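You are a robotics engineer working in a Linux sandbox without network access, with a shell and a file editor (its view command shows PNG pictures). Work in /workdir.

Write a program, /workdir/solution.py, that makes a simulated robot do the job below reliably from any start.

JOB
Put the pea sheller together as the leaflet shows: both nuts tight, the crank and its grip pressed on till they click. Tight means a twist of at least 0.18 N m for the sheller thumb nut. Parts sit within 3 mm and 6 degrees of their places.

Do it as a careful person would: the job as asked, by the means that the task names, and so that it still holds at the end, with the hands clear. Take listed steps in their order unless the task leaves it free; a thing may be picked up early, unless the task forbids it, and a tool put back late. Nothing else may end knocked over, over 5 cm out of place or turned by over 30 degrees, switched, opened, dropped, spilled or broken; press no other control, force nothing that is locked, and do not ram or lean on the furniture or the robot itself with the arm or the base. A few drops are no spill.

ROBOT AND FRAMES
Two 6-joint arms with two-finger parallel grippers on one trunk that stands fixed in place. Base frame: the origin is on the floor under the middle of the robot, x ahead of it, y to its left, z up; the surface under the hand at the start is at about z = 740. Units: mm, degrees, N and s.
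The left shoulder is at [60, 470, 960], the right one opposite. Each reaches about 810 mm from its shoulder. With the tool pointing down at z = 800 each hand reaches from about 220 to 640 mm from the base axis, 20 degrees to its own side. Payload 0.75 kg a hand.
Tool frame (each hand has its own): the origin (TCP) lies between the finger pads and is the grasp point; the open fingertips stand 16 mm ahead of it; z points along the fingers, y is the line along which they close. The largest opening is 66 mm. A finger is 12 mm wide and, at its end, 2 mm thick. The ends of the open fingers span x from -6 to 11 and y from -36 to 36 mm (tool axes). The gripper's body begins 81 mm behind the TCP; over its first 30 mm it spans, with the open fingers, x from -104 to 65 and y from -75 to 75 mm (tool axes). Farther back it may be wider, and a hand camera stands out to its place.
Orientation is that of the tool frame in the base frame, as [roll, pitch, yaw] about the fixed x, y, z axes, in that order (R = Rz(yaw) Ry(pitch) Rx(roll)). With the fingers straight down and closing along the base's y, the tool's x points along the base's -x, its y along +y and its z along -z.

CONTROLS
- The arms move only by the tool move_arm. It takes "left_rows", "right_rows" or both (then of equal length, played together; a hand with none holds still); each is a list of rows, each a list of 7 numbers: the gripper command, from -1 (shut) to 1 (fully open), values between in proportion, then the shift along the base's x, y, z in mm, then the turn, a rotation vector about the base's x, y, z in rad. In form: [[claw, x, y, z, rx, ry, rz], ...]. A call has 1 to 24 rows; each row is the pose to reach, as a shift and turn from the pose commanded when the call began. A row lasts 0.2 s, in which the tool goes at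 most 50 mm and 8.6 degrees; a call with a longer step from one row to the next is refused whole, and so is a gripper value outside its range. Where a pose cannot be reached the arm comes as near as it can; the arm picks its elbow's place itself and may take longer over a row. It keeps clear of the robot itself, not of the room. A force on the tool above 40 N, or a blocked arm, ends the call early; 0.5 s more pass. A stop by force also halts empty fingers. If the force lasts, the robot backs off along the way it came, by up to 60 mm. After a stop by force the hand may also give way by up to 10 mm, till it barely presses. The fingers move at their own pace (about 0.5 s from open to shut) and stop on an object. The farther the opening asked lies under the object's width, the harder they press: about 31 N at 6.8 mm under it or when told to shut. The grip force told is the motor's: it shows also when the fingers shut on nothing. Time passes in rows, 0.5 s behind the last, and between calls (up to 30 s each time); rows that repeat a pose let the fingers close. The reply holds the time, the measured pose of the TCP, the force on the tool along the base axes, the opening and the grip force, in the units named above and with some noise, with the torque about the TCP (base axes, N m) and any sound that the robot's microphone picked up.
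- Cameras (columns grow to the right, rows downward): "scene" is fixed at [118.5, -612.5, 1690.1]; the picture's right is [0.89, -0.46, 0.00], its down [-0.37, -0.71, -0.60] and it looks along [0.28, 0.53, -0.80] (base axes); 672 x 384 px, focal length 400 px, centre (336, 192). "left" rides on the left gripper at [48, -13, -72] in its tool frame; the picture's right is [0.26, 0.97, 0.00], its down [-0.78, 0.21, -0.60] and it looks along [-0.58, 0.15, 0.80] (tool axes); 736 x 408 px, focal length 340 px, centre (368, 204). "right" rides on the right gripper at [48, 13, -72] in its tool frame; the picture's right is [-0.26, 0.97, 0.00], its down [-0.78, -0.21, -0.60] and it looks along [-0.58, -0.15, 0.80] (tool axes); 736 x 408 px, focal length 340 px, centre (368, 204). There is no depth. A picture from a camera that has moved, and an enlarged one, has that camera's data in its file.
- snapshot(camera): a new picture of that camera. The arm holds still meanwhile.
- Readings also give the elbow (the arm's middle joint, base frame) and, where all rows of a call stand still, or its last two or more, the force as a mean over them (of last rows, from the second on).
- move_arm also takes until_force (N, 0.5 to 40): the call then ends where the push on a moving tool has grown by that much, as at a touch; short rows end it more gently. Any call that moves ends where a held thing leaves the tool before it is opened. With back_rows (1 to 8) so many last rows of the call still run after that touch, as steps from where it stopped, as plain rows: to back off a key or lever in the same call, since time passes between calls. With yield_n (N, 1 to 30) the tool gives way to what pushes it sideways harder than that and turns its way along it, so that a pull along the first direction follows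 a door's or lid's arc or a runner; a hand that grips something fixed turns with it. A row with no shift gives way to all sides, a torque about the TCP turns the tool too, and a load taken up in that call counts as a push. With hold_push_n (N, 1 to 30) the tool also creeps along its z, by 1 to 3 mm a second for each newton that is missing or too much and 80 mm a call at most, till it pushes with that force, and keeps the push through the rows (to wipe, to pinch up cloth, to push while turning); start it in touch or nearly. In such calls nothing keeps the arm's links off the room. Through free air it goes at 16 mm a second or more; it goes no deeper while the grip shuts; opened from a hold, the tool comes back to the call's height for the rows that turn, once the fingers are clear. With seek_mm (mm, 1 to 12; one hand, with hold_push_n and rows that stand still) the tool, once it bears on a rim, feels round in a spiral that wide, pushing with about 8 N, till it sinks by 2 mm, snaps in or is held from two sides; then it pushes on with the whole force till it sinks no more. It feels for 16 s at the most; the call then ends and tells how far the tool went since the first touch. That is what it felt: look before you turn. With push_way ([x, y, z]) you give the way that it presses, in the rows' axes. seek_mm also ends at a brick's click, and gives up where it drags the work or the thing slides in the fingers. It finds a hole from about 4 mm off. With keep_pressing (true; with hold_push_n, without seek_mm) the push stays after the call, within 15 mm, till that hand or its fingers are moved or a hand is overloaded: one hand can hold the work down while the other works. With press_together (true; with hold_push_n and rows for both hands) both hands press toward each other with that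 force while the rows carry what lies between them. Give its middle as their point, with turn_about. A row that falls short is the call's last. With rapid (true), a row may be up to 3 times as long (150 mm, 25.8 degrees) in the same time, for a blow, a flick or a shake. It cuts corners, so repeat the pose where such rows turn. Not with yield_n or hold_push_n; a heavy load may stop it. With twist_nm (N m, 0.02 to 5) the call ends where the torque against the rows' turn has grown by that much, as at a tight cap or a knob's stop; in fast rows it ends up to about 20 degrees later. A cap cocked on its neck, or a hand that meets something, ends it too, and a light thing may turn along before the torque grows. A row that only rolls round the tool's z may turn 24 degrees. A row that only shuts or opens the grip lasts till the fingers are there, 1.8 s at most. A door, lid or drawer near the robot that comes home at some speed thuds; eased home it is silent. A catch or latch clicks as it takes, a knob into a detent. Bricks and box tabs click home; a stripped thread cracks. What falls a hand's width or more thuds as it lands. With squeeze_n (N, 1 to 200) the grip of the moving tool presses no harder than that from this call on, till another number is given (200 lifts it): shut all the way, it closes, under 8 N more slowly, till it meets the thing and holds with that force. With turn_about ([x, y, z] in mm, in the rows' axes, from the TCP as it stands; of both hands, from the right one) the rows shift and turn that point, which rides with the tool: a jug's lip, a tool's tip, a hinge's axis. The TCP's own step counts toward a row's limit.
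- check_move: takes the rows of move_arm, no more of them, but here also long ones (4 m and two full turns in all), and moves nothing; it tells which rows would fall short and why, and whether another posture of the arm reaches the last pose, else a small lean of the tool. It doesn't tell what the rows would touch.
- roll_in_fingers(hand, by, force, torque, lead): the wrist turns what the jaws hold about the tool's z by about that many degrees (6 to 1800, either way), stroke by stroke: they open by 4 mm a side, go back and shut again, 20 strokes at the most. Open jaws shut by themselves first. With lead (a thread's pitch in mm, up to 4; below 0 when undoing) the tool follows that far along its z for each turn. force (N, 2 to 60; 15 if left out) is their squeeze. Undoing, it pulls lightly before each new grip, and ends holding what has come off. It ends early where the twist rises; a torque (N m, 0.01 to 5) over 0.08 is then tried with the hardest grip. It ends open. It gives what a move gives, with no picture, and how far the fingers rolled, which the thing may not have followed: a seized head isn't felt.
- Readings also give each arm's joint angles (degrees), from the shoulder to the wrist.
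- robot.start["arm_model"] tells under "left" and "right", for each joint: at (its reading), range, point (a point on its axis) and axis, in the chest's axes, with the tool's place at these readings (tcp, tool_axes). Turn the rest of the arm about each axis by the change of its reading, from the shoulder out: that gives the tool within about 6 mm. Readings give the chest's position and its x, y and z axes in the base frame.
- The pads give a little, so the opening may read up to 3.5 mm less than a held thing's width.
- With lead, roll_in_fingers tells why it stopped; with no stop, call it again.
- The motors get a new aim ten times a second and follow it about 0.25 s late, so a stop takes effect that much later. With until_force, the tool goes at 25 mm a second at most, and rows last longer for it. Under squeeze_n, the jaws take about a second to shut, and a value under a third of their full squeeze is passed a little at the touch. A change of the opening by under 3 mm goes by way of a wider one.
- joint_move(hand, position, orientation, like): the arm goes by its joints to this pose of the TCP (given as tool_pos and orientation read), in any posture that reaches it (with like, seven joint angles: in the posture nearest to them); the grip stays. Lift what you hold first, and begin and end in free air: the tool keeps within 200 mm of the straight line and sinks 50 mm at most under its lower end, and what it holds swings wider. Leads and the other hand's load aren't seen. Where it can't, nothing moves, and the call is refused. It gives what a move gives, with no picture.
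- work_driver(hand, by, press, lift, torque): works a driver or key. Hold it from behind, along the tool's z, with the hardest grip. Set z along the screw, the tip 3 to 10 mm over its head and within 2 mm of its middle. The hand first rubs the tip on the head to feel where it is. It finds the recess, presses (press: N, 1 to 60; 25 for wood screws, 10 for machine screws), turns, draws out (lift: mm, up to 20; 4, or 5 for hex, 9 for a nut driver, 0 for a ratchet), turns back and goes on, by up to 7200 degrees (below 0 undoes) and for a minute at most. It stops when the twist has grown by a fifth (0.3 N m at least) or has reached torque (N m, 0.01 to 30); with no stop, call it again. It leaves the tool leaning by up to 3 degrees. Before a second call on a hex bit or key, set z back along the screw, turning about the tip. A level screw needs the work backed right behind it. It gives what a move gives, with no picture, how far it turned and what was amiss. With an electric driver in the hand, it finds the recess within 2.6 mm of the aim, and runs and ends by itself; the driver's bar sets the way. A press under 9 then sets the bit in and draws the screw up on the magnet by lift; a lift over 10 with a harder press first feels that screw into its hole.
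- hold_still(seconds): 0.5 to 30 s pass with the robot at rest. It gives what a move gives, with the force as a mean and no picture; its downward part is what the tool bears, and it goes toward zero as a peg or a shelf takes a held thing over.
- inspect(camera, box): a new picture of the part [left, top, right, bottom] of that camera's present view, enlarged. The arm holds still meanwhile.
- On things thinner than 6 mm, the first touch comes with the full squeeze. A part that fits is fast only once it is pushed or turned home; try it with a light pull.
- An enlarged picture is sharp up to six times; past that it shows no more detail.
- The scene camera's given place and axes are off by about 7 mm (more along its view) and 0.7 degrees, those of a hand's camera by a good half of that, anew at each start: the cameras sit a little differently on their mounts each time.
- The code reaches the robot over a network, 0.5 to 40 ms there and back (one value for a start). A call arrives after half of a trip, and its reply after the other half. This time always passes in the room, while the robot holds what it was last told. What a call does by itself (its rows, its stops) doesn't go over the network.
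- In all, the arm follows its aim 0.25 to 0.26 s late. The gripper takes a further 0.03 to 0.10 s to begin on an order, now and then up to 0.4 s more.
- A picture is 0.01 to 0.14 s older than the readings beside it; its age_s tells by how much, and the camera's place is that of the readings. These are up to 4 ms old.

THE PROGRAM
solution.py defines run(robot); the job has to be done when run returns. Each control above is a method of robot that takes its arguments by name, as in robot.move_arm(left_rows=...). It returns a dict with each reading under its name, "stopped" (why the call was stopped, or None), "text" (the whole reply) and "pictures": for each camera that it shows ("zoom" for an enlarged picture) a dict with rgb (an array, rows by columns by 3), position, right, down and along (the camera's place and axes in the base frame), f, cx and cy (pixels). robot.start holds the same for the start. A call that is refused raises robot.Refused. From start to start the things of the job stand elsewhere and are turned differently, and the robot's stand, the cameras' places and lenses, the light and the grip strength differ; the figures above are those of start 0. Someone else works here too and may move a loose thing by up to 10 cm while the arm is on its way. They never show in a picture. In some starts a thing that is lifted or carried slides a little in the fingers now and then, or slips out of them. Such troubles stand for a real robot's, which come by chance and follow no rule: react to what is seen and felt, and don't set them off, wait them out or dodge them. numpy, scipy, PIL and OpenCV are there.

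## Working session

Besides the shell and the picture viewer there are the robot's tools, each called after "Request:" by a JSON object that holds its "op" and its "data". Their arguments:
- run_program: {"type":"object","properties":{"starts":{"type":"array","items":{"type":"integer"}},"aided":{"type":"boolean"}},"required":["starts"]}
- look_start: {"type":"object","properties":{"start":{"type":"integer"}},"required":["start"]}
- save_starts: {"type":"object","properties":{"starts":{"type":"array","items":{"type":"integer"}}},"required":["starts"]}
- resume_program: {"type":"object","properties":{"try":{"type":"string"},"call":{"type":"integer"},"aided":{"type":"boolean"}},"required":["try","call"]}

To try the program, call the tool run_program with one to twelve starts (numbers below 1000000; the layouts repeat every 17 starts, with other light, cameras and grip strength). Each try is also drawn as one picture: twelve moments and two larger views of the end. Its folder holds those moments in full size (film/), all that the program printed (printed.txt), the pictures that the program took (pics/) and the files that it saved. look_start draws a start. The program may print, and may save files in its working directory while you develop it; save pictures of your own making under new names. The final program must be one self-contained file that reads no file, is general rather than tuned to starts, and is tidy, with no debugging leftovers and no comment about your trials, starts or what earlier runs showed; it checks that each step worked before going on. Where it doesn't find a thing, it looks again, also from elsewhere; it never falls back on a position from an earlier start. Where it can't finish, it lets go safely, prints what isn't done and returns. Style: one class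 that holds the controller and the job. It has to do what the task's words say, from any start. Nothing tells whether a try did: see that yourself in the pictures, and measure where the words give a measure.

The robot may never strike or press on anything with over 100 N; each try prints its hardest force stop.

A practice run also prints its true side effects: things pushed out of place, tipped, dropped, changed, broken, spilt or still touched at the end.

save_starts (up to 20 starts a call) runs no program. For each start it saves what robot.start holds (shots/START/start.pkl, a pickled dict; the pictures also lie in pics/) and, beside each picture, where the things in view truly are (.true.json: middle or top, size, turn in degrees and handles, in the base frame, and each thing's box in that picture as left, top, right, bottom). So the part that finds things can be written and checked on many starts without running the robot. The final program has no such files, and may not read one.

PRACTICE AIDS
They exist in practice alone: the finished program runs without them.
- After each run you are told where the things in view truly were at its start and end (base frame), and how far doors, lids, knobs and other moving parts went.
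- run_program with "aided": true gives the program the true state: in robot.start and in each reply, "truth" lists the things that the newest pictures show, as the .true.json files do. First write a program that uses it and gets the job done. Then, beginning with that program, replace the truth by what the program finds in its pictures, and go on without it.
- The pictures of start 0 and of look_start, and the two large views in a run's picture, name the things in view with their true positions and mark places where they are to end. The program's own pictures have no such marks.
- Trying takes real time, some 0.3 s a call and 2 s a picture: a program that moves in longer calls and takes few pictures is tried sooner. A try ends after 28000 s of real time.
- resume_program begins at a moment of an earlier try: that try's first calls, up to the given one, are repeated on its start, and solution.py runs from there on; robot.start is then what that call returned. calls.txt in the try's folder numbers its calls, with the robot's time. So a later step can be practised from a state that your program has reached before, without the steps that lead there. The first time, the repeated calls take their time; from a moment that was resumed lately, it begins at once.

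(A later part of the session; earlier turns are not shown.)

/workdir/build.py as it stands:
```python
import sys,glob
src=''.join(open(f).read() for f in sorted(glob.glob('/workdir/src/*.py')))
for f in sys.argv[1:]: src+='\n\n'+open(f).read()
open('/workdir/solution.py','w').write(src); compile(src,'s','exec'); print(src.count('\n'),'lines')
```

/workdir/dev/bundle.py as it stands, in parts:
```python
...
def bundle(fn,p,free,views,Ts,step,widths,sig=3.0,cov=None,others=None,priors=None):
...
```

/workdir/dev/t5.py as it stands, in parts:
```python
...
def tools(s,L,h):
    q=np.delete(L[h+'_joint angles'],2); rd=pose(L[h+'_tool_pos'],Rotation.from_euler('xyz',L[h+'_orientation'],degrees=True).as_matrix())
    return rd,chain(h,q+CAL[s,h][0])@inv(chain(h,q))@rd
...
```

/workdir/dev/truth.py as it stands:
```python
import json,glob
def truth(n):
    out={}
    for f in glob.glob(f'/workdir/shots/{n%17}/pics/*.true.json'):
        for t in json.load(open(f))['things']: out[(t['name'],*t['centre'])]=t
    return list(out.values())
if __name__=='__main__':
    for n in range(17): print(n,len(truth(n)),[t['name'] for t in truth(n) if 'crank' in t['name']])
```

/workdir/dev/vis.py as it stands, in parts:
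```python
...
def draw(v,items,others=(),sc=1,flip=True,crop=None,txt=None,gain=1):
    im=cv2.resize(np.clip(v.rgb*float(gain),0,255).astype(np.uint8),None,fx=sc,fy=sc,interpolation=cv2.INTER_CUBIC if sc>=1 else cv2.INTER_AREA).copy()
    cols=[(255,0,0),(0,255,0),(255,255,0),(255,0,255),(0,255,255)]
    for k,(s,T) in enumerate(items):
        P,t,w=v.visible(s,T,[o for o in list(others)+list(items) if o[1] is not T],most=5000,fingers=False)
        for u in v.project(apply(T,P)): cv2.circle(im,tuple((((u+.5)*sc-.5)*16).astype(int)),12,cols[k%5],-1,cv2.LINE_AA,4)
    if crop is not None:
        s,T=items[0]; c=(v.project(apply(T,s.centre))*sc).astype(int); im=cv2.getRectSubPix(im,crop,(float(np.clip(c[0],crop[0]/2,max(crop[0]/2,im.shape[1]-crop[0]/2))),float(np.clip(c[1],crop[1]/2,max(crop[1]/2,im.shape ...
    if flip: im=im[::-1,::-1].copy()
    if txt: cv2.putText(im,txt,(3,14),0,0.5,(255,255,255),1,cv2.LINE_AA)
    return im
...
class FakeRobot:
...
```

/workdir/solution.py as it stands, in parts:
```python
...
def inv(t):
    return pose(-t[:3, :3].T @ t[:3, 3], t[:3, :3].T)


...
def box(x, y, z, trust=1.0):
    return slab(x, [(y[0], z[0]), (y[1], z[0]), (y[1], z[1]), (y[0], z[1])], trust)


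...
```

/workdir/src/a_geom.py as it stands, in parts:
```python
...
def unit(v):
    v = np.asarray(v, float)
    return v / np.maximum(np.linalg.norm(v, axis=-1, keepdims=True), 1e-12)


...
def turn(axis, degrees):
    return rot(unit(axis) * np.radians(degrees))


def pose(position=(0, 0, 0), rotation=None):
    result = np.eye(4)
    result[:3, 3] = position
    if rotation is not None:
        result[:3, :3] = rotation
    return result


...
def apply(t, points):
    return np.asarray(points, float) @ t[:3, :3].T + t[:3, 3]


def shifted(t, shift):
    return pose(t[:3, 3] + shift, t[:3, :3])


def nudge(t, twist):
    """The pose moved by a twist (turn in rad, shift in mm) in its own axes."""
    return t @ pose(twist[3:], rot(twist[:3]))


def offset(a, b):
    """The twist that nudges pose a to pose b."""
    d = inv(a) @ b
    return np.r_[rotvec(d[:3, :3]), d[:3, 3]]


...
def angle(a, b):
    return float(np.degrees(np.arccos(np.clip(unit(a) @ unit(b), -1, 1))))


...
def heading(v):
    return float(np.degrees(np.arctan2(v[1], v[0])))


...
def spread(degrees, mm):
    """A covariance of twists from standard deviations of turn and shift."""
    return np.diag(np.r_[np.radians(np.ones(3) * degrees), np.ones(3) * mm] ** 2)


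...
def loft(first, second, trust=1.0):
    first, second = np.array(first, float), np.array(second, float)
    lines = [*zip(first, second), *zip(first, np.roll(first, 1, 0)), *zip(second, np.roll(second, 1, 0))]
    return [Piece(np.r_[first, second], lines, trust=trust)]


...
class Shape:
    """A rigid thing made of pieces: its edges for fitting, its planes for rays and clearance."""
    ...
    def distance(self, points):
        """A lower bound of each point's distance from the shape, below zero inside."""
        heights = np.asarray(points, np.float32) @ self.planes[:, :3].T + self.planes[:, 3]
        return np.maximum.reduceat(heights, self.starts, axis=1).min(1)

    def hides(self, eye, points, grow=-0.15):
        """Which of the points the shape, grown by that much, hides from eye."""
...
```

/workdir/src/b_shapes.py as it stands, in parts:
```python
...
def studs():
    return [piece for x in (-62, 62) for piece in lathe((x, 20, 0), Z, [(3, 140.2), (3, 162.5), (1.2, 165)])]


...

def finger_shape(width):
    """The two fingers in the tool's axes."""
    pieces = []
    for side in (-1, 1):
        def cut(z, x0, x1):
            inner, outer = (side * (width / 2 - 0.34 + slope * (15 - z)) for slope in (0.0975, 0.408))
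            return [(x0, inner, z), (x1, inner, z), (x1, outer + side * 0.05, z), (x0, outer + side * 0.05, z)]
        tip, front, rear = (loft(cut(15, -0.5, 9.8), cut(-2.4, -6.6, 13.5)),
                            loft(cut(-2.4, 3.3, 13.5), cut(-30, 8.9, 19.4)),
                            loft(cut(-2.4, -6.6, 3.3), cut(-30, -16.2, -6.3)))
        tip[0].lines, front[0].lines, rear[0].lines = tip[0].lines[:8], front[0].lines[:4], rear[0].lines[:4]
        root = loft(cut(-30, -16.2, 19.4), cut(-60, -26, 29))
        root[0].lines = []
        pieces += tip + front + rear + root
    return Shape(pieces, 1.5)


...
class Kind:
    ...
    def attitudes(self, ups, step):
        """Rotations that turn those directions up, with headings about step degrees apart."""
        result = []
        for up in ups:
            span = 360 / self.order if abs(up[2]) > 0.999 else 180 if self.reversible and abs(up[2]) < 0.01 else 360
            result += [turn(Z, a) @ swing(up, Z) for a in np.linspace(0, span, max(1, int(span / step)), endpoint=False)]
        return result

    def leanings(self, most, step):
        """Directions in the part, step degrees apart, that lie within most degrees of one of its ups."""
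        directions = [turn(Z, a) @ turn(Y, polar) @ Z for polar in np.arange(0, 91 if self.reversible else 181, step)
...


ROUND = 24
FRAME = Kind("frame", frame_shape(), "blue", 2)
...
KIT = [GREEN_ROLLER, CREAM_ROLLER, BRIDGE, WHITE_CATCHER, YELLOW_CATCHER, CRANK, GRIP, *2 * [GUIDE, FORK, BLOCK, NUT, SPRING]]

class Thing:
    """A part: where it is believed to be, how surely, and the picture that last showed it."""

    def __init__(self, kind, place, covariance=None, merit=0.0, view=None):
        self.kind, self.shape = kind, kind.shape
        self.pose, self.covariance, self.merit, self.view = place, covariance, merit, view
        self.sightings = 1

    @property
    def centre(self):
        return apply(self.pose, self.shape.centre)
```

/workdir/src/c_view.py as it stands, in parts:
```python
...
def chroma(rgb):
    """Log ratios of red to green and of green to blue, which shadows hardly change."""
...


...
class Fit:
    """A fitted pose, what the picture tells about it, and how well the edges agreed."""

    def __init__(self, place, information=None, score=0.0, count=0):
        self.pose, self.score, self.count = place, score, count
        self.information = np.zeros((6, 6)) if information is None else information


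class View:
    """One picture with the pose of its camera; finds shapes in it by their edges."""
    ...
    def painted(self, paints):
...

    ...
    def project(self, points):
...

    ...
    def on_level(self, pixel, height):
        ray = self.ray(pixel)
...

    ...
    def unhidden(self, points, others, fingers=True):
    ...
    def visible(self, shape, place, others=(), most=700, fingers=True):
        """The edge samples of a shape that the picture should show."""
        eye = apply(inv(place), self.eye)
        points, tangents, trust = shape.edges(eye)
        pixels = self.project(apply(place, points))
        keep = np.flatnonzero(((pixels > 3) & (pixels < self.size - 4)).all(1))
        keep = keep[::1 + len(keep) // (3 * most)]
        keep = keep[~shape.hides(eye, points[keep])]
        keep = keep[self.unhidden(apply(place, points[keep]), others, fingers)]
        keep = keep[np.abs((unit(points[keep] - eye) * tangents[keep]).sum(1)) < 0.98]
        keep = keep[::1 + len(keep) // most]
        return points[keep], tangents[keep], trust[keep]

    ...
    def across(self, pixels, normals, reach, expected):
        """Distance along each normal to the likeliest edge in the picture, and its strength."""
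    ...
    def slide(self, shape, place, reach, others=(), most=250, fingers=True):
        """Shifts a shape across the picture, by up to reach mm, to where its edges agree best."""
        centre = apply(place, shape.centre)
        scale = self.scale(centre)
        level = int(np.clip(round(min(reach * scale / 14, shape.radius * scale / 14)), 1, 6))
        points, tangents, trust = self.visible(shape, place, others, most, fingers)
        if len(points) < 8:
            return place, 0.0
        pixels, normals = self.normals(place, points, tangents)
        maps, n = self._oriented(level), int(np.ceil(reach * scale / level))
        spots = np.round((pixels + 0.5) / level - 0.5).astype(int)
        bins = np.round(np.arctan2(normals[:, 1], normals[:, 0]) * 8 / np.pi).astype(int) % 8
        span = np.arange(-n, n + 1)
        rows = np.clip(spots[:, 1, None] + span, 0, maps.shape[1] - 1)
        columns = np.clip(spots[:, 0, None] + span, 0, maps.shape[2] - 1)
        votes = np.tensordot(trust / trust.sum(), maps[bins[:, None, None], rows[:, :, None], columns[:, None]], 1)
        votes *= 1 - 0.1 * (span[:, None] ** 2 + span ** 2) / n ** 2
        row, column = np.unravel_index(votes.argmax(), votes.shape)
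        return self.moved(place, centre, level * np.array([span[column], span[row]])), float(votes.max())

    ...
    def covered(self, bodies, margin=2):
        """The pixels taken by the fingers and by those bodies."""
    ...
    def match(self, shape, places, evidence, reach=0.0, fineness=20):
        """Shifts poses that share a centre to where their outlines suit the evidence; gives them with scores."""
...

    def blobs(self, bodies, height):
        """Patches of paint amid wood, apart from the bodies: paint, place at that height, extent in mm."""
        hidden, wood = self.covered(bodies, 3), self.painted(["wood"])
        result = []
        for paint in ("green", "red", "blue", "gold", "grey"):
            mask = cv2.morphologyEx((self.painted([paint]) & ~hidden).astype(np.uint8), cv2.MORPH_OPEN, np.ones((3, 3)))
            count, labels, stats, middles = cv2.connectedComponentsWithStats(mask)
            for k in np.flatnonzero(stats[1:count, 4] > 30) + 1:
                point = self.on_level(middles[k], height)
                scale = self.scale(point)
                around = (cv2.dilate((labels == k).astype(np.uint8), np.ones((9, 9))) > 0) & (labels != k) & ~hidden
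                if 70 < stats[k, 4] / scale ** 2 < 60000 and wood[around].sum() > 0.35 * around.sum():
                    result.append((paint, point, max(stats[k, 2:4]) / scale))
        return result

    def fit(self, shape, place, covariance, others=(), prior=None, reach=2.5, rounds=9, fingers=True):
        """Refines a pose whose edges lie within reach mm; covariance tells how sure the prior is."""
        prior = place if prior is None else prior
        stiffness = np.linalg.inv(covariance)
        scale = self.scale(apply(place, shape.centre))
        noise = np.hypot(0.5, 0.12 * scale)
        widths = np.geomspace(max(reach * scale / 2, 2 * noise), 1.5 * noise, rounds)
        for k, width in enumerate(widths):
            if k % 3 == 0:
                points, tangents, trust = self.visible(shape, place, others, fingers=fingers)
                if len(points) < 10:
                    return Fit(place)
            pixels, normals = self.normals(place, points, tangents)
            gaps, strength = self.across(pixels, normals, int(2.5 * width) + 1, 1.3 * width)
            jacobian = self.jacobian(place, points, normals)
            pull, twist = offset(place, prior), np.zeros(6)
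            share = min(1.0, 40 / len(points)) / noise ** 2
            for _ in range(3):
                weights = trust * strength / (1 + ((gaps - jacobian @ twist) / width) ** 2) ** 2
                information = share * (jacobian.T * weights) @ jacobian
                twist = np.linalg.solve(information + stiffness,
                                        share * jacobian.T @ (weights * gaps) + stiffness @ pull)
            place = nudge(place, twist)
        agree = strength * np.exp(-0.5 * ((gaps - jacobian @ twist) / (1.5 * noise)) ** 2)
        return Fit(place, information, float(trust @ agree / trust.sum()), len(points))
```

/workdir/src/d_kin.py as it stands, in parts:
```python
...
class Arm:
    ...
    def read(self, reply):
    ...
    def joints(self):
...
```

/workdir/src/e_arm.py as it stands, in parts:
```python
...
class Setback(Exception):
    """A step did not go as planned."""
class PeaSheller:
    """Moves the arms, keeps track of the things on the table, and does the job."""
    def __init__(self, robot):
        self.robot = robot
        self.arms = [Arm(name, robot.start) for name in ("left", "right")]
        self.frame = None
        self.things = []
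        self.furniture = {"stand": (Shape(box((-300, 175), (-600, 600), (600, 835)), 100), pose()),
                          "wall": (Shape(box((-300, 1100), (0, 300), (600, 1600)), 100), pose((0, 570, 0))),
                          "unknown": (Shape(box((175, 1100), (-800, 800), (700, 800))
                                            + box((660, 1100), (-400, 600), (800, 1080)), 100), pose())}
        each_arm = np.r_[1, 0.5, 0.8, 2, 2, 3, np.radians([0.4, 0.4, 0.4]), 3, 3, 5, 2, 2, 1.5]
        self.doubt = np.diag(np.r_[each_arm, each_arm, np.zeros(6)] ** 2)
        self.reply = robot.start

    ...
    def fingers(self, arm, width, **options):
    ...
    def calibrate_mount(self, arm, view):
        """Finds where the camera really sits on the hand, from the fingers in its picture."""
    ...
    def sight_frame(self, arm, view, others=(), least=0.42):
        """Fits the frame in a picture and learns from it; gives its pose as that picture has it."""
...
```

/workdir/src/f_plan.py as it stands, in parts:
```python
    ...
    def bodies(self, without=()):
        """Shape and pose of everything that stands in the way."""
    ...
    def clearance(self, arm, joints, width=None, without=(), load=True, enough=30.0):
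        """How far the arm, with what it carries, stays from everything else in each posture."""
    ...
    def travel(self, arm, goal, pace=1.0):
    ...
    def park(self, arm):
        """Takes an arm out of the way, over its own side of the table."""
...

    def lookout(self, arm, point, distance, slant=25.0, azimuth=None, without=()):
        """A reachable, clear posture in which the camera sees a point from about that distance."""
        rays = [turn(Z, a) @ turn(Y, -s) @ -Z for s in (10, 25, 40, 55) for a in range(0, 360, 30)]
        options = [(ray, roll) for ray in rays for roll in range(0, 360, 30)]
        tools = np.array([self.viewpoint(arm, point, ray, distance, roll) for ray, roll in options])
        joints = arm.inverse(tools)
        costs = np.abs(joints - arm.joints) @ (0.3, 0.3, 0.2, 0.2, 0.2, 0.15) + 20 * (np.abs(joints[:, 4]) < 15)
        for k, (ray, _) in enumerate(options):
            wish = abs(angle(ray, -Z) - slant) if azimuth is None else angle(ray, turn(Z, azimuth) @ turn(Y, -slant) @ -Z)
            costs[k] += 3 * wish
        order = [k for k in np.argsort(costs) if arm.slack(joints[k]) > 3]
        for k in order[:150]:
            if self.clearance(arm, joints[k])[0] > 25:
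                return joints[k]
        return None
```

View /workdir/v/a.png

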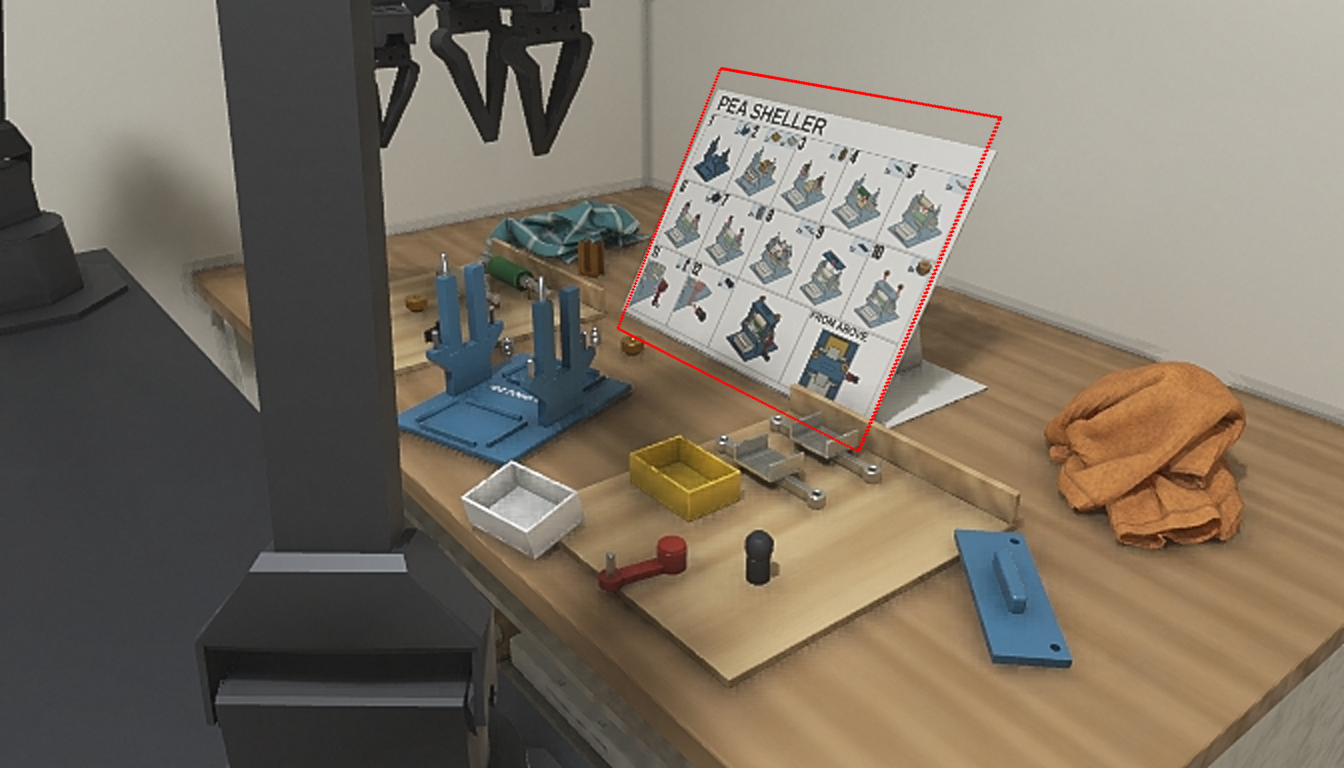

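```bash
cd /workdir && python3 - <<'E'
p='/workdir/src/c_view.py'; s=open(p).read()
s=s.replace('''    """A fitted pose, what the picture tells about it, and how well the edges agreed."""

    def __init__(self, place, information=None, score=0.0, count=0):
        self.pose, self.score, self.count = place, score, count''','''    """A fitted pose, what the picture tells about it, and what share of how much edge agreed."""

    def __init__(self, place, information=None, score=0.0, length=0.0):
        self.pose, self.score, self.length = place, score, length''')
s=s.replace('''        """The edge samples of a shape that the picture should show."""''','''        """The edge samples of a shape that the picture should show, and the length they stand for."""''')
s=s.replace('''        keep = keep[::1 + len(keep) // (3 * most)]
''','''        stride = 1 + len(keep) // (3 * most)
        keep = keep[::stride]
''')
s=s.replace('''        keep = keep[::1 + len(keep) // most]
        return points[keep], tangents[keep], trust[keep]''','''        length = trust[keep].sum() * stride * shape.step
        keep = keep[::1 + len(keep) // most]
        return points[keep], tangents[keep], trust[keep], length''')
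s=s.replace('points, tangents, trust = self.visible(shape, place, others, most, fingers)','points, tangents, trust, _ = self.visible(shape, place, others, most, fingers)')
s=s.replace('points, tangents, trust = self.visible(shape, place, others, fingers=fingers)','points, tangents, trust, length = self.visible(shape, place, others, fingers=fingers)')
s=s.replace('float(trust @ agree / trust.sum()), len(points))','float(trust @ agree / trust.sum()), length)')
s=s[:s.index('    def blobs(')]+'''    def blobs(self, bodies, height, open_share=0.6):
        """Patches of paint amid wood, apart from the bodies: paint, place at that height, extent in mm."""
        hidden, wood = self.covered(bodies, 3), self.painted(["wood"])
        hidden[[0, 1, -2, -1]] = hidden[:, [0, 1, -2, -1]] = True
        result = []
        for paint in ("green", "red", "blue", "gold", "grey"):
            mask = cv2.morphologyEx((self.painted([paint]) & ~hidden).astype(np.uint8), cv2.MORPH_OPEN, np.ones((3, 3)))
            _, labels, stats, middles = cv2.connectedComponentsWithStats(mask)
            for k in sorted(np.flatnonzero(stats[1:, 4] > 30) + 1, key=lambda k: -stats[k, 4]):
                point = self.on_level(middles[k], height)
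                scale = self.scale(point)
                around = (cv2.dilate((labels == k).astype(np.uint8), np.ones((9, 9))) > 0) & (labels != k)
                if (stats[k, 4] > 70 * scale ** 2 and 1 - hidden[around].mean() > open_share
                        and wood[around & ~hidden].mean() > 0.35):
                    result.append((paint, point, max(stats[k, 2:4]) / scale))
        return result

    def shows(self, points, others=(), margin=15):
        """Which of the points lie well inside the picture with nothing in front of them."""
        pixels = self.project(points)
        return ((pixels > margin) & (pixels < self.size - margin)).all(1) & self.unhidden(points, others)
'''
open(p,'w').write(s)
p='/workdir/dev/vis.py'; s=open(p).read(); s=s.replace('P,t,w=v.visible','P,t,w,_=v.visible'); open(p,'w').write(s)
p='/workdir/dev/bundle.py'; s=open(p).read(); s=s.replace('P,t,w=v.visible','P,t,w,_=v.visible'); open(p,'w').write(s)
p='/workdir/src/b_shapes.py'; s=open(p).read()
s=s.replace('''def finger_shape(''','''def board_shape():
    return Shape(box((-160, 160), (-135, 135), (0, 9)) + box((152.5, 160), (-135, 135), (9, 37)), 50)


def leaflet_shape():
    return Shape(loft(*([(0, y, 0), (190, y, 0), (160, y, 290), (156, y, 290)] for y in (-212, 212))), 50)


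def finger_shape(''')
s=s[:s.index('class Thing:')]+'''class Thing:
    """A part: where it is believed to be, how surely, and how well the last picture showed it.

    Merit tells how closely edges and outline agreed, support how much of the picture that explained."""

    def __init__(self, kind, place, covariance=None, view=None, merit=0.0, support=0.0):
        self.kind, self.shape = kind, kind.shape
        self.pose, self.covariance, self.view = place, covariance, view
        self.merit, self.support, self.sightings = merit, support, 1

    @property
    def centre(self):
        return apply(self.pose, self.shape.centre)

    @property
    def corners(self):
        return apply(self.pose, self.shape.corners)

    def absorb(self, place, covariance):
        """Weighs in another estimate of the pose."""
        gain = self.covariance @ np.linalg.inv(self.covariance + covariance)
        self.pose = nudge(self.pose, gain @ offset(self.pose, place))
        self.covariance = self.covariance - gain @ self.covariance
'''
open(p,'w').write(s)
p='/workdir/src/f_plan.py'; s=open(p).read()
s=s.replace('''        for k in order[:150]:
            if self.clearance(arm, joints[k])[0] > 25:
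                return joints[k]''','''        for k in order[:200]:
            eye = apply(tools[k], arm.mount[:3, 3])
            if (not any(shape.hides(apply(inv(place), eye), apply(inv(place), [point]), 8)[0] for shape, place in screens)
                    and self.clearance(arm, joints[k])[0] > 25):
                return joints[k]''').replace('azimuth=None, without=()):','azimuth=None, screens=()):')
open(p,'w').write(s)
p='/workdir/src/e_arm.py'; s=open(p).read()
s=s.replace('''        self.things = []
''','''        self.things = []
        self.top = np.array([(240, -650), (790, 750)])
''')
open(p,'w').write(s)
E
cat > src/g_find.py <<'E'

    # ------------------------------------------------------------ telling how a part lies

    def ground(self, point):
        """The height of the table, or of a board on it, under a point."""
        boards = [place for name, (_, place) in self.furniture.items() if name.endswith("board")]
        return self.table + 9 * any((np.abs(point - place[:3, 3])[:2] < (160, 135)).all() for place in boards)

    def guesses(self, kind, view, point, evidence, reach, leaning):
        """The poses near a point whose outlines suit the evidence best, lying flat or leaning."""
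        small = kind.shape.radius < 45
        ups = kind.leanings(55 if small else 16, 18 if small else 15) if leaning else kind.ups
        places = [pose(point - r @ kind.shape.centre, r) for r in kind.attitudes(ups, 15 if small else 10)]
        result = []
        for score, place in view.match(kind.shape, places, evidence, reach) if places else ():
            centre = apply(place, kind.shape.centre)
            height = centre[2] - apply(place, kind.shape.corners)[:, 2].min()
            result.append((score, shifted(place, view.on_level(view.project(centre), self.table + 5 + height) - centre)))
        return result

    @staticmethod
    def judge(kind, view, place, evidence, others, reach=None):
        """Fits a pose to one picture."""
        loose = spread(8, 5)
        fit = view.fit(kind.shape, place, loose, others, reach=reach or 1.5 + 0.06 * kind.shape.radius, rounds=12)
        outline = max(view.match(kind.shape, [fit.pose], evidence, 0, 40)[0][0], 0)
        depth = np.r_[0, 0, 0, 0.02 * apply(inv(fit.pose), view.eye)]
        covariance = np.linalg.inv(np.linalg.inv(loose) + fit.information) + spread(0.3, 0.2) + np.outer(depth, depth)
        return Thing(kind, fit.pose, covariance, view, np.sqrt(fit.score * outline), (fit.score - 0.3) * fit.length * outline ** 2)

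    def recognise(self, kinds, view, point, others=(), reach=None):
        """Ways in which a part of those kinds could lie near a point, the likeliest first."""
        evidence = {kind: view.evidence(kind.paints, others) for kind in kinds}
        found = []
        for leaning in (False, True):
            guesses = {kind: self.guesses(kind, view, point, evidence[kind], reach or 0.6 * kind.shape.radius, leaning)
                       for kind in kinds}
            least = max([0.4] + [0.82 * guessed[0][0] for guessed in guesses.values() if guessed])
            found += [self.judge(kind, view, place, evidence[kind], others)
                      for kind in kinds for score, place in guesses[kind][:12] if score > least]
            if not found:
                return []
            best = max(found, key=lambda thing: thing.merit)
            kinds = [best.kind]
            if best.kind.shape.radius > 45 and best.merit > 0.7:
                break
        return sorted((thing for thing in found if thing.kind is best.kind), key=lambda thing: -thing.support)

    def examine(self, thing, view):
        """Looks for a part where it should lie, and weighs what is found against its last picture."""
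        kind, others = thing.kind, self.bodies([thing])
        evidence, earlier = view.evidence(kind.paints, others), thing.view
        start = view.match(kind.shape, [thing.pose], evidence, 10, 40)[0][1]
        found = [self.judge(kind, view, start, evidence, others), *self.recognise([kind], view, thing.centre, others)[:4]]
        found = [new for new in found if new.merit > 0.5]
        if earlier is not None and found:
            evidence = earlier.evidence(kind.paints, others)
            for new in found:
                rays = unit([new.centre - view.eye, earlier.eye - thing.centre]).T
                along = np.linalg.solve(rays.T @ rays + 0.01 * np.eye(2), rays.T @ (thing.centre - new.centre))[0]
                old = self.judge(kind, earlier, shifted(new.pose, np.clip(along, -15, 15) * rays[:, 0]), evidence, others)
                if old.merit > 0.5 and np.linalg.norm(old.centre - new.centre) < 20:
                    new.absorb(old.pose, old.covariance + spread(0.5, 1.2))
                    new.support, new.sightings = new.support + old.support, 2
        if found:
            vars(thing).update(vars(max(found, key=lambda new: new.support)))
            self.rest(thing)
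        return bool(found)

    def rest(self, thing):
        """Uses the knowledge that a loose part lies on the table or on a board."""
        lowest = thing.corners[:, 2].min()
        tilt = min(angle(thing.pose[:3, :3] @ twin[:3, :3] @ up, Z) for twin in thing.kind.twins for up in thing.kind.ups)
        levels = [self.ground(thing.centre)] if thing.sightings < 2 and tilt < 3 else [self.table, self.table + 9]
        gap = min((level - lowest for level in levels), key=abs) + 2 * (thing.shape.radius > 75 and thing.kind.order == ROUND)
        upward = np.r_[0, 0, 0, thing.pose[2, :3]]
        variance = upward @ thing.covariance @ upward + 0.7 ** 2
        if gap ** 2 < 9 * variance:
            gain = thing.covariance @ upward / variance
            thing.pose, thing.covariance = nudge(thing.pose, gain * gap), thing.covariance - variance * np.outer(gain, gain)

    def close_up(self, arm, thing):
        return self.look(arm, thing.centre, 1.6 * thing.shape.radius + 45)

    # ------------------------------------------------------------ surveying the table

    def missing(self):
        kinds = [thing.kind for thing in self.things]
        return [kind for kind in dict.fromkeys(KIT) if kinds.count(kind) < KIT.count(kind)]

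    def scan(self, arm, view):
        """Looks closely at each patch of paint that no known thing explains, and at things seen only once."""
        for thing in [thing for thing in self.things if thing.sightings < 2]:
            if (view.shows(thing.corners, self.bodies([thing])).mean() > 0.9 and view.scale(thing.centre) > 0.6
                    and (thing.view is None or angle(thing.view.eye - thing.centre, view.eye - thing.centre) > 15)
                    and not self.examine(thing, self.close_up(arm, thing))):
                self.things.remove(thing)
        known = len(self.things)
        for paint, point, extent in view.blobs(self.bodies(), self.table + 14):
            kinds = [kind for kind in dict.fromkeys(KIT) if kind.paints[0] == paint and 0.7 < extent / kind.shape.radius < 3.2]
            if (kinds and view.scale(point) > 0.55 and (point[:2] > self.top[0] - 10).all() and (point[:2] < self.top[1]).all()
                    and view.unhidden(point[None] - 12 * unit(point - view.eye) - 14 * Z, self.bodies()[known:])[0]
                    and not any(thing.shape.distance(apply(inv(thing.pose), [point]))[0] < 8 for thing in self.things)):
                found = self.recognise(kinds, self.look(arm, point, 1.3 * extent + 50), point, self.bodies())
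                if found and found[0].merit > 0.55:
                    self.things.append(found[0])
                    self.rest(found[0])

    def find_frame(self, arm):
        """Finds the frame afresh, trying several viewpoints."""
        for x, y in ((470, 70), (420, 180), (420, -40), (560, 70), (350, 70)):
            posture = self.lookout(arm, np.array([x, y, self.table]), 400, 25, -40 * arm.side)
            if posture is None:
                continue
            self.travel(arm, posture)
            view = self.look(arm)
            for paint, point, extent in view.blobs((), self.table + 40, 0.2):
                found = self.recognise([FRAME], view, point) if paint == "blue" and extent > 120 else []
                if found and found[0].merit > 0.45:
                    centre = view.on_level(view.project(found[0].centre), self.table + FRAME.shape.centre[2])
                    self.frame = pose((*centre[:2], self.table), turn(Z, heading(found[0].pose[:3, 0])))
                    self.doubt[30:, 30:] += spread((0.05, 0.05, 4), (15, 15, 1))
                    if self.sight_frame(arm, view).score > 0.42:
                        return
        raise Setback("the frame wasn't found")

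    def study_frame(self, arm):
        """Calibrates an arm on the frame from several sides; tells how much better the studs fit than turned about."""
        shape, sightings, agreement = Shape(studs(), 1.0), 0, 0.0
        for azimuth, slant in ((-100, 35), (30, 30), (170, 15), (-30, 42), (-70, 20), (0, 20), (-140, 25)):
            posture = self.lookout(arm, apply(self.frame, (0, 0, 60)), 290, slant, azimuth * arm.side)
            if posture is not None and sightings < 4:
                self.travel(arm, posture)
                if self.sight_frame(arm, self.look(arm)).score > 0.42:
                    sightings += 1
                    view = self.look(arm, apply(self.frame, (0, 0, 150)), 130) if sightings > 2 else None
                    for twin, sign in zip(FRAME.twins, (1, -1)) if view else ():
                        agreement += sign * view.fit(shape, self.frame @ twin, spread(0.3, 1)).score
        if sightings < 3:
            raise Setback("the %s camera didn't see the frame well" % arm.name)
        return agreement

    def sweep_table(self, arm, cells, seen, times, azimuth=None):
        """Looks over the cells on an arm's side till each has been seen that often; gives the pictures."""
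        near = np.linalg.norm(cells[:, None] - cells, axis=2)
        ours = (cells[:, 1] - 40) * arm.side > 0
        views = []
        while True:
            gain = (near < 140) @ (np.maximum(times - seen, 0) ** 2 * ours) * (seen < times) * ours
            if gain.max() < 4:
                return views
            target = gain.argmax()
            seen[near[target] < 45] += 1
            posture = self.lookout(arm, cells[target], 370, 20 if azimuth is None else 30, azimuth)
            if posture is not None:
                self.travel(arm, posture)
                views.append(self.look(arm))
                self.scan(arm, views[-1])
                seen += views[-1].shows(cells + 15 * Z, self.bodies()[-1:], 25) & (np.linalg.norm(cells - views[-1].eye, axis=1) < 560)

    def cells(self):
        """Points all over the table, but for those under the frame and the leaflet."""
        xs, ys = (np.arange(low + 15, high, 35) for low, high in self.top.T)
        cells = np.array([(x, y, self.table) for x in xs for y in ys])
        for shape, place in [(FRAME.shape, self.frame), *([self.furniture["leaflet"]] if "leaflet" in self.furniture else [])]:
            cells = cells[shape.distance(apply(inv(place), cells + Z)) > 0]
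        return cells

    def mosaic(self, views, xs, ys, height):
        """The colours on a level, put together from several pictures; NaN where none shows them."""
        points = np.stack([*np.meshgrid(xs, ys, indexing="ij"), np.full((len(xs), len(ys)), height)], -1)
        total = np.zeros(points.shape)
        for view in views:
            free = ~view.covered([(FRAME.shape, self.frame)], 3)
            layers = np.dstack([chroma(view.rgb) - view.wood, np.ones_like(free)]).astype(np.float32) * free[..., None]
            nearness = (300 / np.linalg.norm(points - view.eye, axis=2)) ** 8
            total += cv2.remap(layers, view.project(points).astype(np.float32), None, cv2.INTER_NEAREST) * nearness[..., None]
        return np.where(total[..., 2:] > 1e-5, total[..., :2] / (total[..., 2:] + 1e-12), np.nan)

    @staticmethod
    def lay(values, length, width, yaw=0.0):
        """For each 2 mm cell, how much higher the values are inside than outside the near edge and
        the sides of a rectangle whose near edge is centred there."""
        half = int(max(length, width / 2) / 2) + 25
        grid = 2.0 * np.stack(np.mgrid[-half:half + 1, -half:half + 1], -1) @ turn(Z, yaw)[:2, :2]
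        depth = np.minimum(grid[..., 0], width / 2 - np.abs(grid[..., 1]))
        template = np.clip(depth, -1, 1) * (np.abs(depth) < 16) * (grid[..., 0] < length)
        known = np.isfinite(values).astype(np.float32)
        inside, outside = (np.maximum(sign * template, 0).astype(np.float32) for sign in (1, -1))
        means = [cv2.filter2D(np.nan_to_num(values).astype(np.float32), -1, band, borderType=cv2.BORDER_CONSTANT)
                 / (cv2.filter2D(known, -1, band, borderType=cv2.BORDER_CONSTANT) + 0.1 * band.sum()) for band in (inside, outside)]
        return means[0] - means[1]

    def map_furniture(self, views):
        """Finds the table's edges, the two boards and the leaflet; the wall runs along the left edge."""
        xs, ys = np.arange(180, 860, 2.0), np.arange(-820, 900, 2.0)
        u, v = self.mosaic(views, xs, ys, self.table).transpose(2, 0, 1)
        wood = np.where(np.isnan(u), 0, np.where((u > -0.1) & (np.abs(v) < 0.13), 1, -1))
        rows, columns = wood[:, np.abs(ys) < 450].mean(1), wood[(xs > 320) & (xs < 620)].mean(0)
        near, right, left = xs[np.cumsum(rows)[xs < 400].argmin()], ys[np.cumsum(columns).argmin()], ys[np.cumsum(columns).argmax()]
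        self.top = np.array([(near, right), (near + 500, left)])
        self.furniture["wall"] = (self.furniture["wall"][0], pose((0, left, 0)))
        scores = {yaw: self.lay(-wood, 40, 422, yaw) * (xs > near + 300)[:, None] * (np.abs(ys - (left + right) / 2) < 250)
                  for yaw in np.arange(-20, 21, 1.0)}
        yaw = max(scores, key=lambda yaw: scores[yaw].max())
        row, column = np.unravel_index(scores[yaw].argmax(), wood.shape)
        self.furniture["leaflet"] = (leaflet_shape(), pose((xs[row], ys[column], self.table), turn(Z, yaw)))
        u, v = self.mosaic(views, xs, ys, self.table + 9).transpose(2, 0, 1)
        pale = self.lay(np.where((np.abs(u) < 0.13) & (np.abs(v) < 0.13), -u, np.nan), 300, 270)
        for arm in self.arms:
            allowed = np.outer((xs > near + 20) & (xs < near + 150), np.abs(ys - (left + right) / 2 - 300 * arm.side) < 180)
            row, column = np.unravel_index(np.where(allowed, pale, -1).argmax(), pale.shape)
            self.furniture[arm.name + " board"] = (board_shape(), pose((xs[row] + 160, ys[column], self.table)))

    def survey(self):
        """Calibrates both arms and finds the frame, the furniture and the parts."""
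        for arm in self.arms:
            self.calibrate_mount(arm, self.view(arm, self.robot.start["pictures"][arm.name]))
        self.park(self.arms[1])
        self.find_frame(self.arms[0])
        cells, agreement, views = self.cells(), 0.0, []
        seen = np.zeros(len(cells)) + (cells[:, 0] > 650) * (1 + (np.abs(cells[:, 1] - 80) < 150)) + (np.abs(cells[:, 1] - 50) > 560)
        for arm in self.arms:
            agreement += self.study_frame(arm)
            views += self.sweep_table(arm, cells, seen, 2)
            self.park(arm)
        if agreement < 0:
            self.frame = self.frame @ FRAME.twins[1]
        self.map_furniture(views)
        return views, agreement
E
cat > dev/dbg.py <<'E'
import pickle, time, traceback
np.set_printoptions(precision=2,suppress=True,linewidth=200)
OUT=open('o.txt','w')
def log(*a): print(*[round(float(x),2) if isinstance(x,(float,np.floating)) else x for x in a],file=OUT,flush=True)
DEG=np.array([57.3,57.3,57.3,1,1,1])
def light(v): return dict(pic=dict(rgb=v.rgb,f=v.f,cx=v.middle[0]+.5,cy=v.middle[1]+.5),camera=v.camera,tool=v.fingers[0][1],wood=v.wood)
MOVES=[]; SHOTS=[]
_follow=PeaSheller.follow
def follow(self,arm,path,pace=1.0,free=True,**o):
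    q0=arm.joints; a0=arm.aim.copy(); r=_follow(self,arm,path,pace,free,**o); path=np.atleast_2d(path)
    MOVES.append(dict(h=arm.name,q0=q0,a0=a0,path=path,q1=arm.joints,a1=arm.aim.copy(),off=arm.offsets,free=free,load=arm.load.kind.name if arm.load else None,force=arm.force,t=self.reply['t'],sent=self.sent))
    return r
PeaSheller.follow=follow
_play=PeaSheller.play
def play(self,arm,aims,pace=1.0,**o):
    self.sent=aims[-1]; return _play(self,arm,aims,pace,**o)
PeaSheller.play=play
_look=PeaSheller.look
def look(self,arm,point=None,field=None):
    v=_look(self,arm,point,field); d=light(v); d['pic']['rgb']=cv2.imencode('.jpg',v.rgb,[cv2.IMWRITE_JPEG_QUALITY,97,cv2.IMWRITE_JPEG_SAMPLING_FACTOR,cv2.IMWRITE_JPEG_SAMPLING_FACTOR_444])[1]
    import sys
    v.index=len(SHOTS); SHOTS.append(dict(d,h=arm.name,point=point,width=arm.width,t=self.reply['t'],by=sys._getframe(1).f_code.co_name,q=arm.told_joints,frame=self.frame)); return v
PeaSheller.look=look
def dump(name,x): pickle.dump(x,open(name+".pkl","wb"))
def tilt(T): return round(angle(T[:3,2],Z),1)
def things(j): return [dict(name=t.kind.name,pose=t.pose,cov=t.covariance,merit=t.merit,sightings=t.sightings,view=getattr(t.view,'index',None)) for t in j.things]
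E
cat > dev/e5.py <<'E'
def run(robot):
    j=PeaSheller(robot); t0=time.time(); c0=time.process_time(); views=[]
    try:
        views,ag=j.survey(); log('agreement',ag)
    except Exception: log(traceback.format_exc())
    log('wall',time.time()-t0,'cpu',time.process_time()-c0,'sim',j.reply['t'],'shots',len(SHOTS),'views',len(views))
    dump('shots',SHOTS); dump('moves',MOVES); dump('state',dict(frame=j.frame,arms=[a.__dict__ for a in j.arms],things=things(j),top=j.top,furn={k:v[1] for k,v in j.furniture.items()},views=[v.index for v in views]))
E
cat >> dev/vis.py <<'E'
KINDS={k.name:k for k in KIT}
def shot(s):
    p=dict(s['pic'])
    if p['rgb'].ndim<3: p['rgb']=cv2.imdecode(p['rgb'],1)
    v=View(p,s['camera'],s.get('wood',(.17,.31))); v.fingers=[(finger_shape(round(s.get('width',66),1)),s['tool'])]; return v
def load(d,n): return pickle.load(open(f'{d}/{n}.pkl','rb'))
exec(open('/workdir/dev/truth.py').read().split('if __name__')[0])
E
python3 build.py dev/dbg.py dev/e5.py; cat > /tmp/a.py <<'E'
exec(open('/workdir/dev/vis.py').read())
S=pickle.load(open('runs/013_start10/shots.pkl','rb')); j=PeaSheller(FakeRobot(10)); j.frame=pickle.load(open('runs/013_start10/state.pkl','rb'))['frame']
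for s in S: s['wood']=j.arms[s['h']=='right'].wood
V=[shot(s) for s in S if s['kind']=='survey']; t0=time.time(); j.map_furniture(V); print(time.time()-t0,j.top,{k:(v[1][:3,3],heading(v[1][:3,0])) for k,v in j.furniture.items()})
v=shot(S[0]); t0=time.time()
for p,P,e in v.blobs((),780,.2):
    if p=='blue' and e>120: f=j.recognise([FRAME],v,P); print(e,[(round(x.merit,2),round(heading(x.pose[:3,0]))) for x in f],time.time()-t0)
E
python3 /tmp/a.py
```

```text
1361 lines
4.694385290145874 [[ 290. -592.]
 [ 790.  736.]] {'stand': (array([0., 0., 0.]), 0.0), 'wall': (array([  0., 736.,   0.]), 0.0), 'unknown': (array([0., 0., 0.]), 0.0), 'leaflet': (array([688.  ,  36.  , 740.29]), 0.0), 'left board': (array([500.  , 380.  , 740.29]), 0.0), 'right board': (array([ 498.  , -230.  ,  740.29]), 0.0)}Traceback (most recent call last):
  File "/tmp/a.py", line 7, in <module>
    if p=='blue' and e>120: f=j.recognise([FRAME],v,P); print(e,[(round(x.merit,2),round(heading(x.pose[:3,0]))) for x in f],time.time()-t0)
                              ~~~~~~~~~~~^^^^^^^^^^^^^
  File "/workdir/solution.py", line 1133, in recognise
    found += [self.judge(kind, view, place, evidence[kind], others)
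              ~~~~~~~~~~^^^^^^^^^^^^^^^^^^^^^^^^^^^^^^^^^^^^^^^^^^^
  File "/workdir/solution.py", line 1119, in judge
    fit = view.fit(kind.shape, place, loose, others, reach=reach or 1.5 + 0.06 * kind.shape.radius, rounds=12)
          ^^^^^^^^
AttributeError: 'View' object has no attribute 'fit'
```

```bash
cd /workdir && cat >> src/c_view.py <<'E'

    def fit(self, shape, place, covariance, others=(), prior=None, reach=2.5, rounds=9, fingers=True):
        """Refines a pose whose edges lie within reach mm; covariance tells how sure the prior is."""
        prior = place if prior is None else prior
        stiffness = np.linalg.inv(covariance)
        scale = self.scale(apply(place, shape.centre))
        noise = np.hypot(0.5, 0.12 * scale)
        widths = np.geomspace(max(reach * scale / 2, 2 * noise), 1.5 * noise, rounds)
        for k, width in enumerate(widths):
            if k % 3 == 0:
                points, tangents, trust, length = self.visible(shape, place, others, fingers=fingers)
                if len(points) < 10:
                    return Fit(place)
            pixels, normals = self.normals(place, points, tangents)
            gaps, strength = self.across(pixels, normals, int(2.5 * width) + 1, 1.3 * width)
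            jacobian = self.jacobian(place, points, normals)
            pull, twist = offset(place, prior), np.zeros(6)
            share = min(1.0, 40 / len(points)) / noise ** 2
            for _ in range(3):
                weights = trust * strength / (1 + ((gaps - jacobian @ twist) / width) ** 2) ** 2
                information = share * (jacobian.T * weights) @ jacobian
                twist = np.linalg.solve(information + stiffness,
                                        share * jacobian.T @ (weights * gaps) + stiffness @ pull)
            place = nudge(place, twist)
        agree = strength * np.exp(-0.5 * ((gaps - jacobian @ twist) / (1.5 * noise)) ** 2)
        return Fit(place, information, float(trust @ agree / trust.sum()), length)

E
git init -q 2>/dev/null; printf 'runs\nshots\nv\npics\nstart0\n*.pkl\n' > .gitignore; git add -A >/dev/null 2>&1; git commit -qm "survey" 2>&1 | tail -1; python3 build.py dev/dbg.py dev/e5.py; python3 /tmp/a.py; df -h /workdir | tail -1
```

```text
bash: line 115: git: command not found
1388 lines
5.349981069564819 [[ 290. -592.]
 [ 790.  736.]] {'stand': (array([0., 0., 0.]), 0.0), 'wall': (array([  0., 736.,   0.]), 0.0), 'unknown': (array([0., 0., 0.]), 0.0), 'leaflet': (array([688.  ,  36.  , 740.29]), 0.0), 'left board': (array([500.  , 380.  , 740.29]), 0.0), 'right board': (array([ 498.  , -230.  ,  740.29]), 0.0)}
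217.92630563180433 [(np.float64(0.65), 108), (np.float64(0.41), 104), (np.float64(0.25), -70), (np.float64(0.32), -74), (np.float64(0.3), 106), (np.float64(0.26), -61), (np.float64(0.25), 100), (np.float64(0.25), -62), (np.float64(0.32), -67), (np.float64(0.31), 121), (np.float64(0.34), 112), (np.float64(0.3), -59), (np.float64(0.26), -49), (np.float64(0.26), -52), (np.float64(0.34), 120)] 1.2153310775756836
/dev/vda        252G  2.0G   80G   3% /
```

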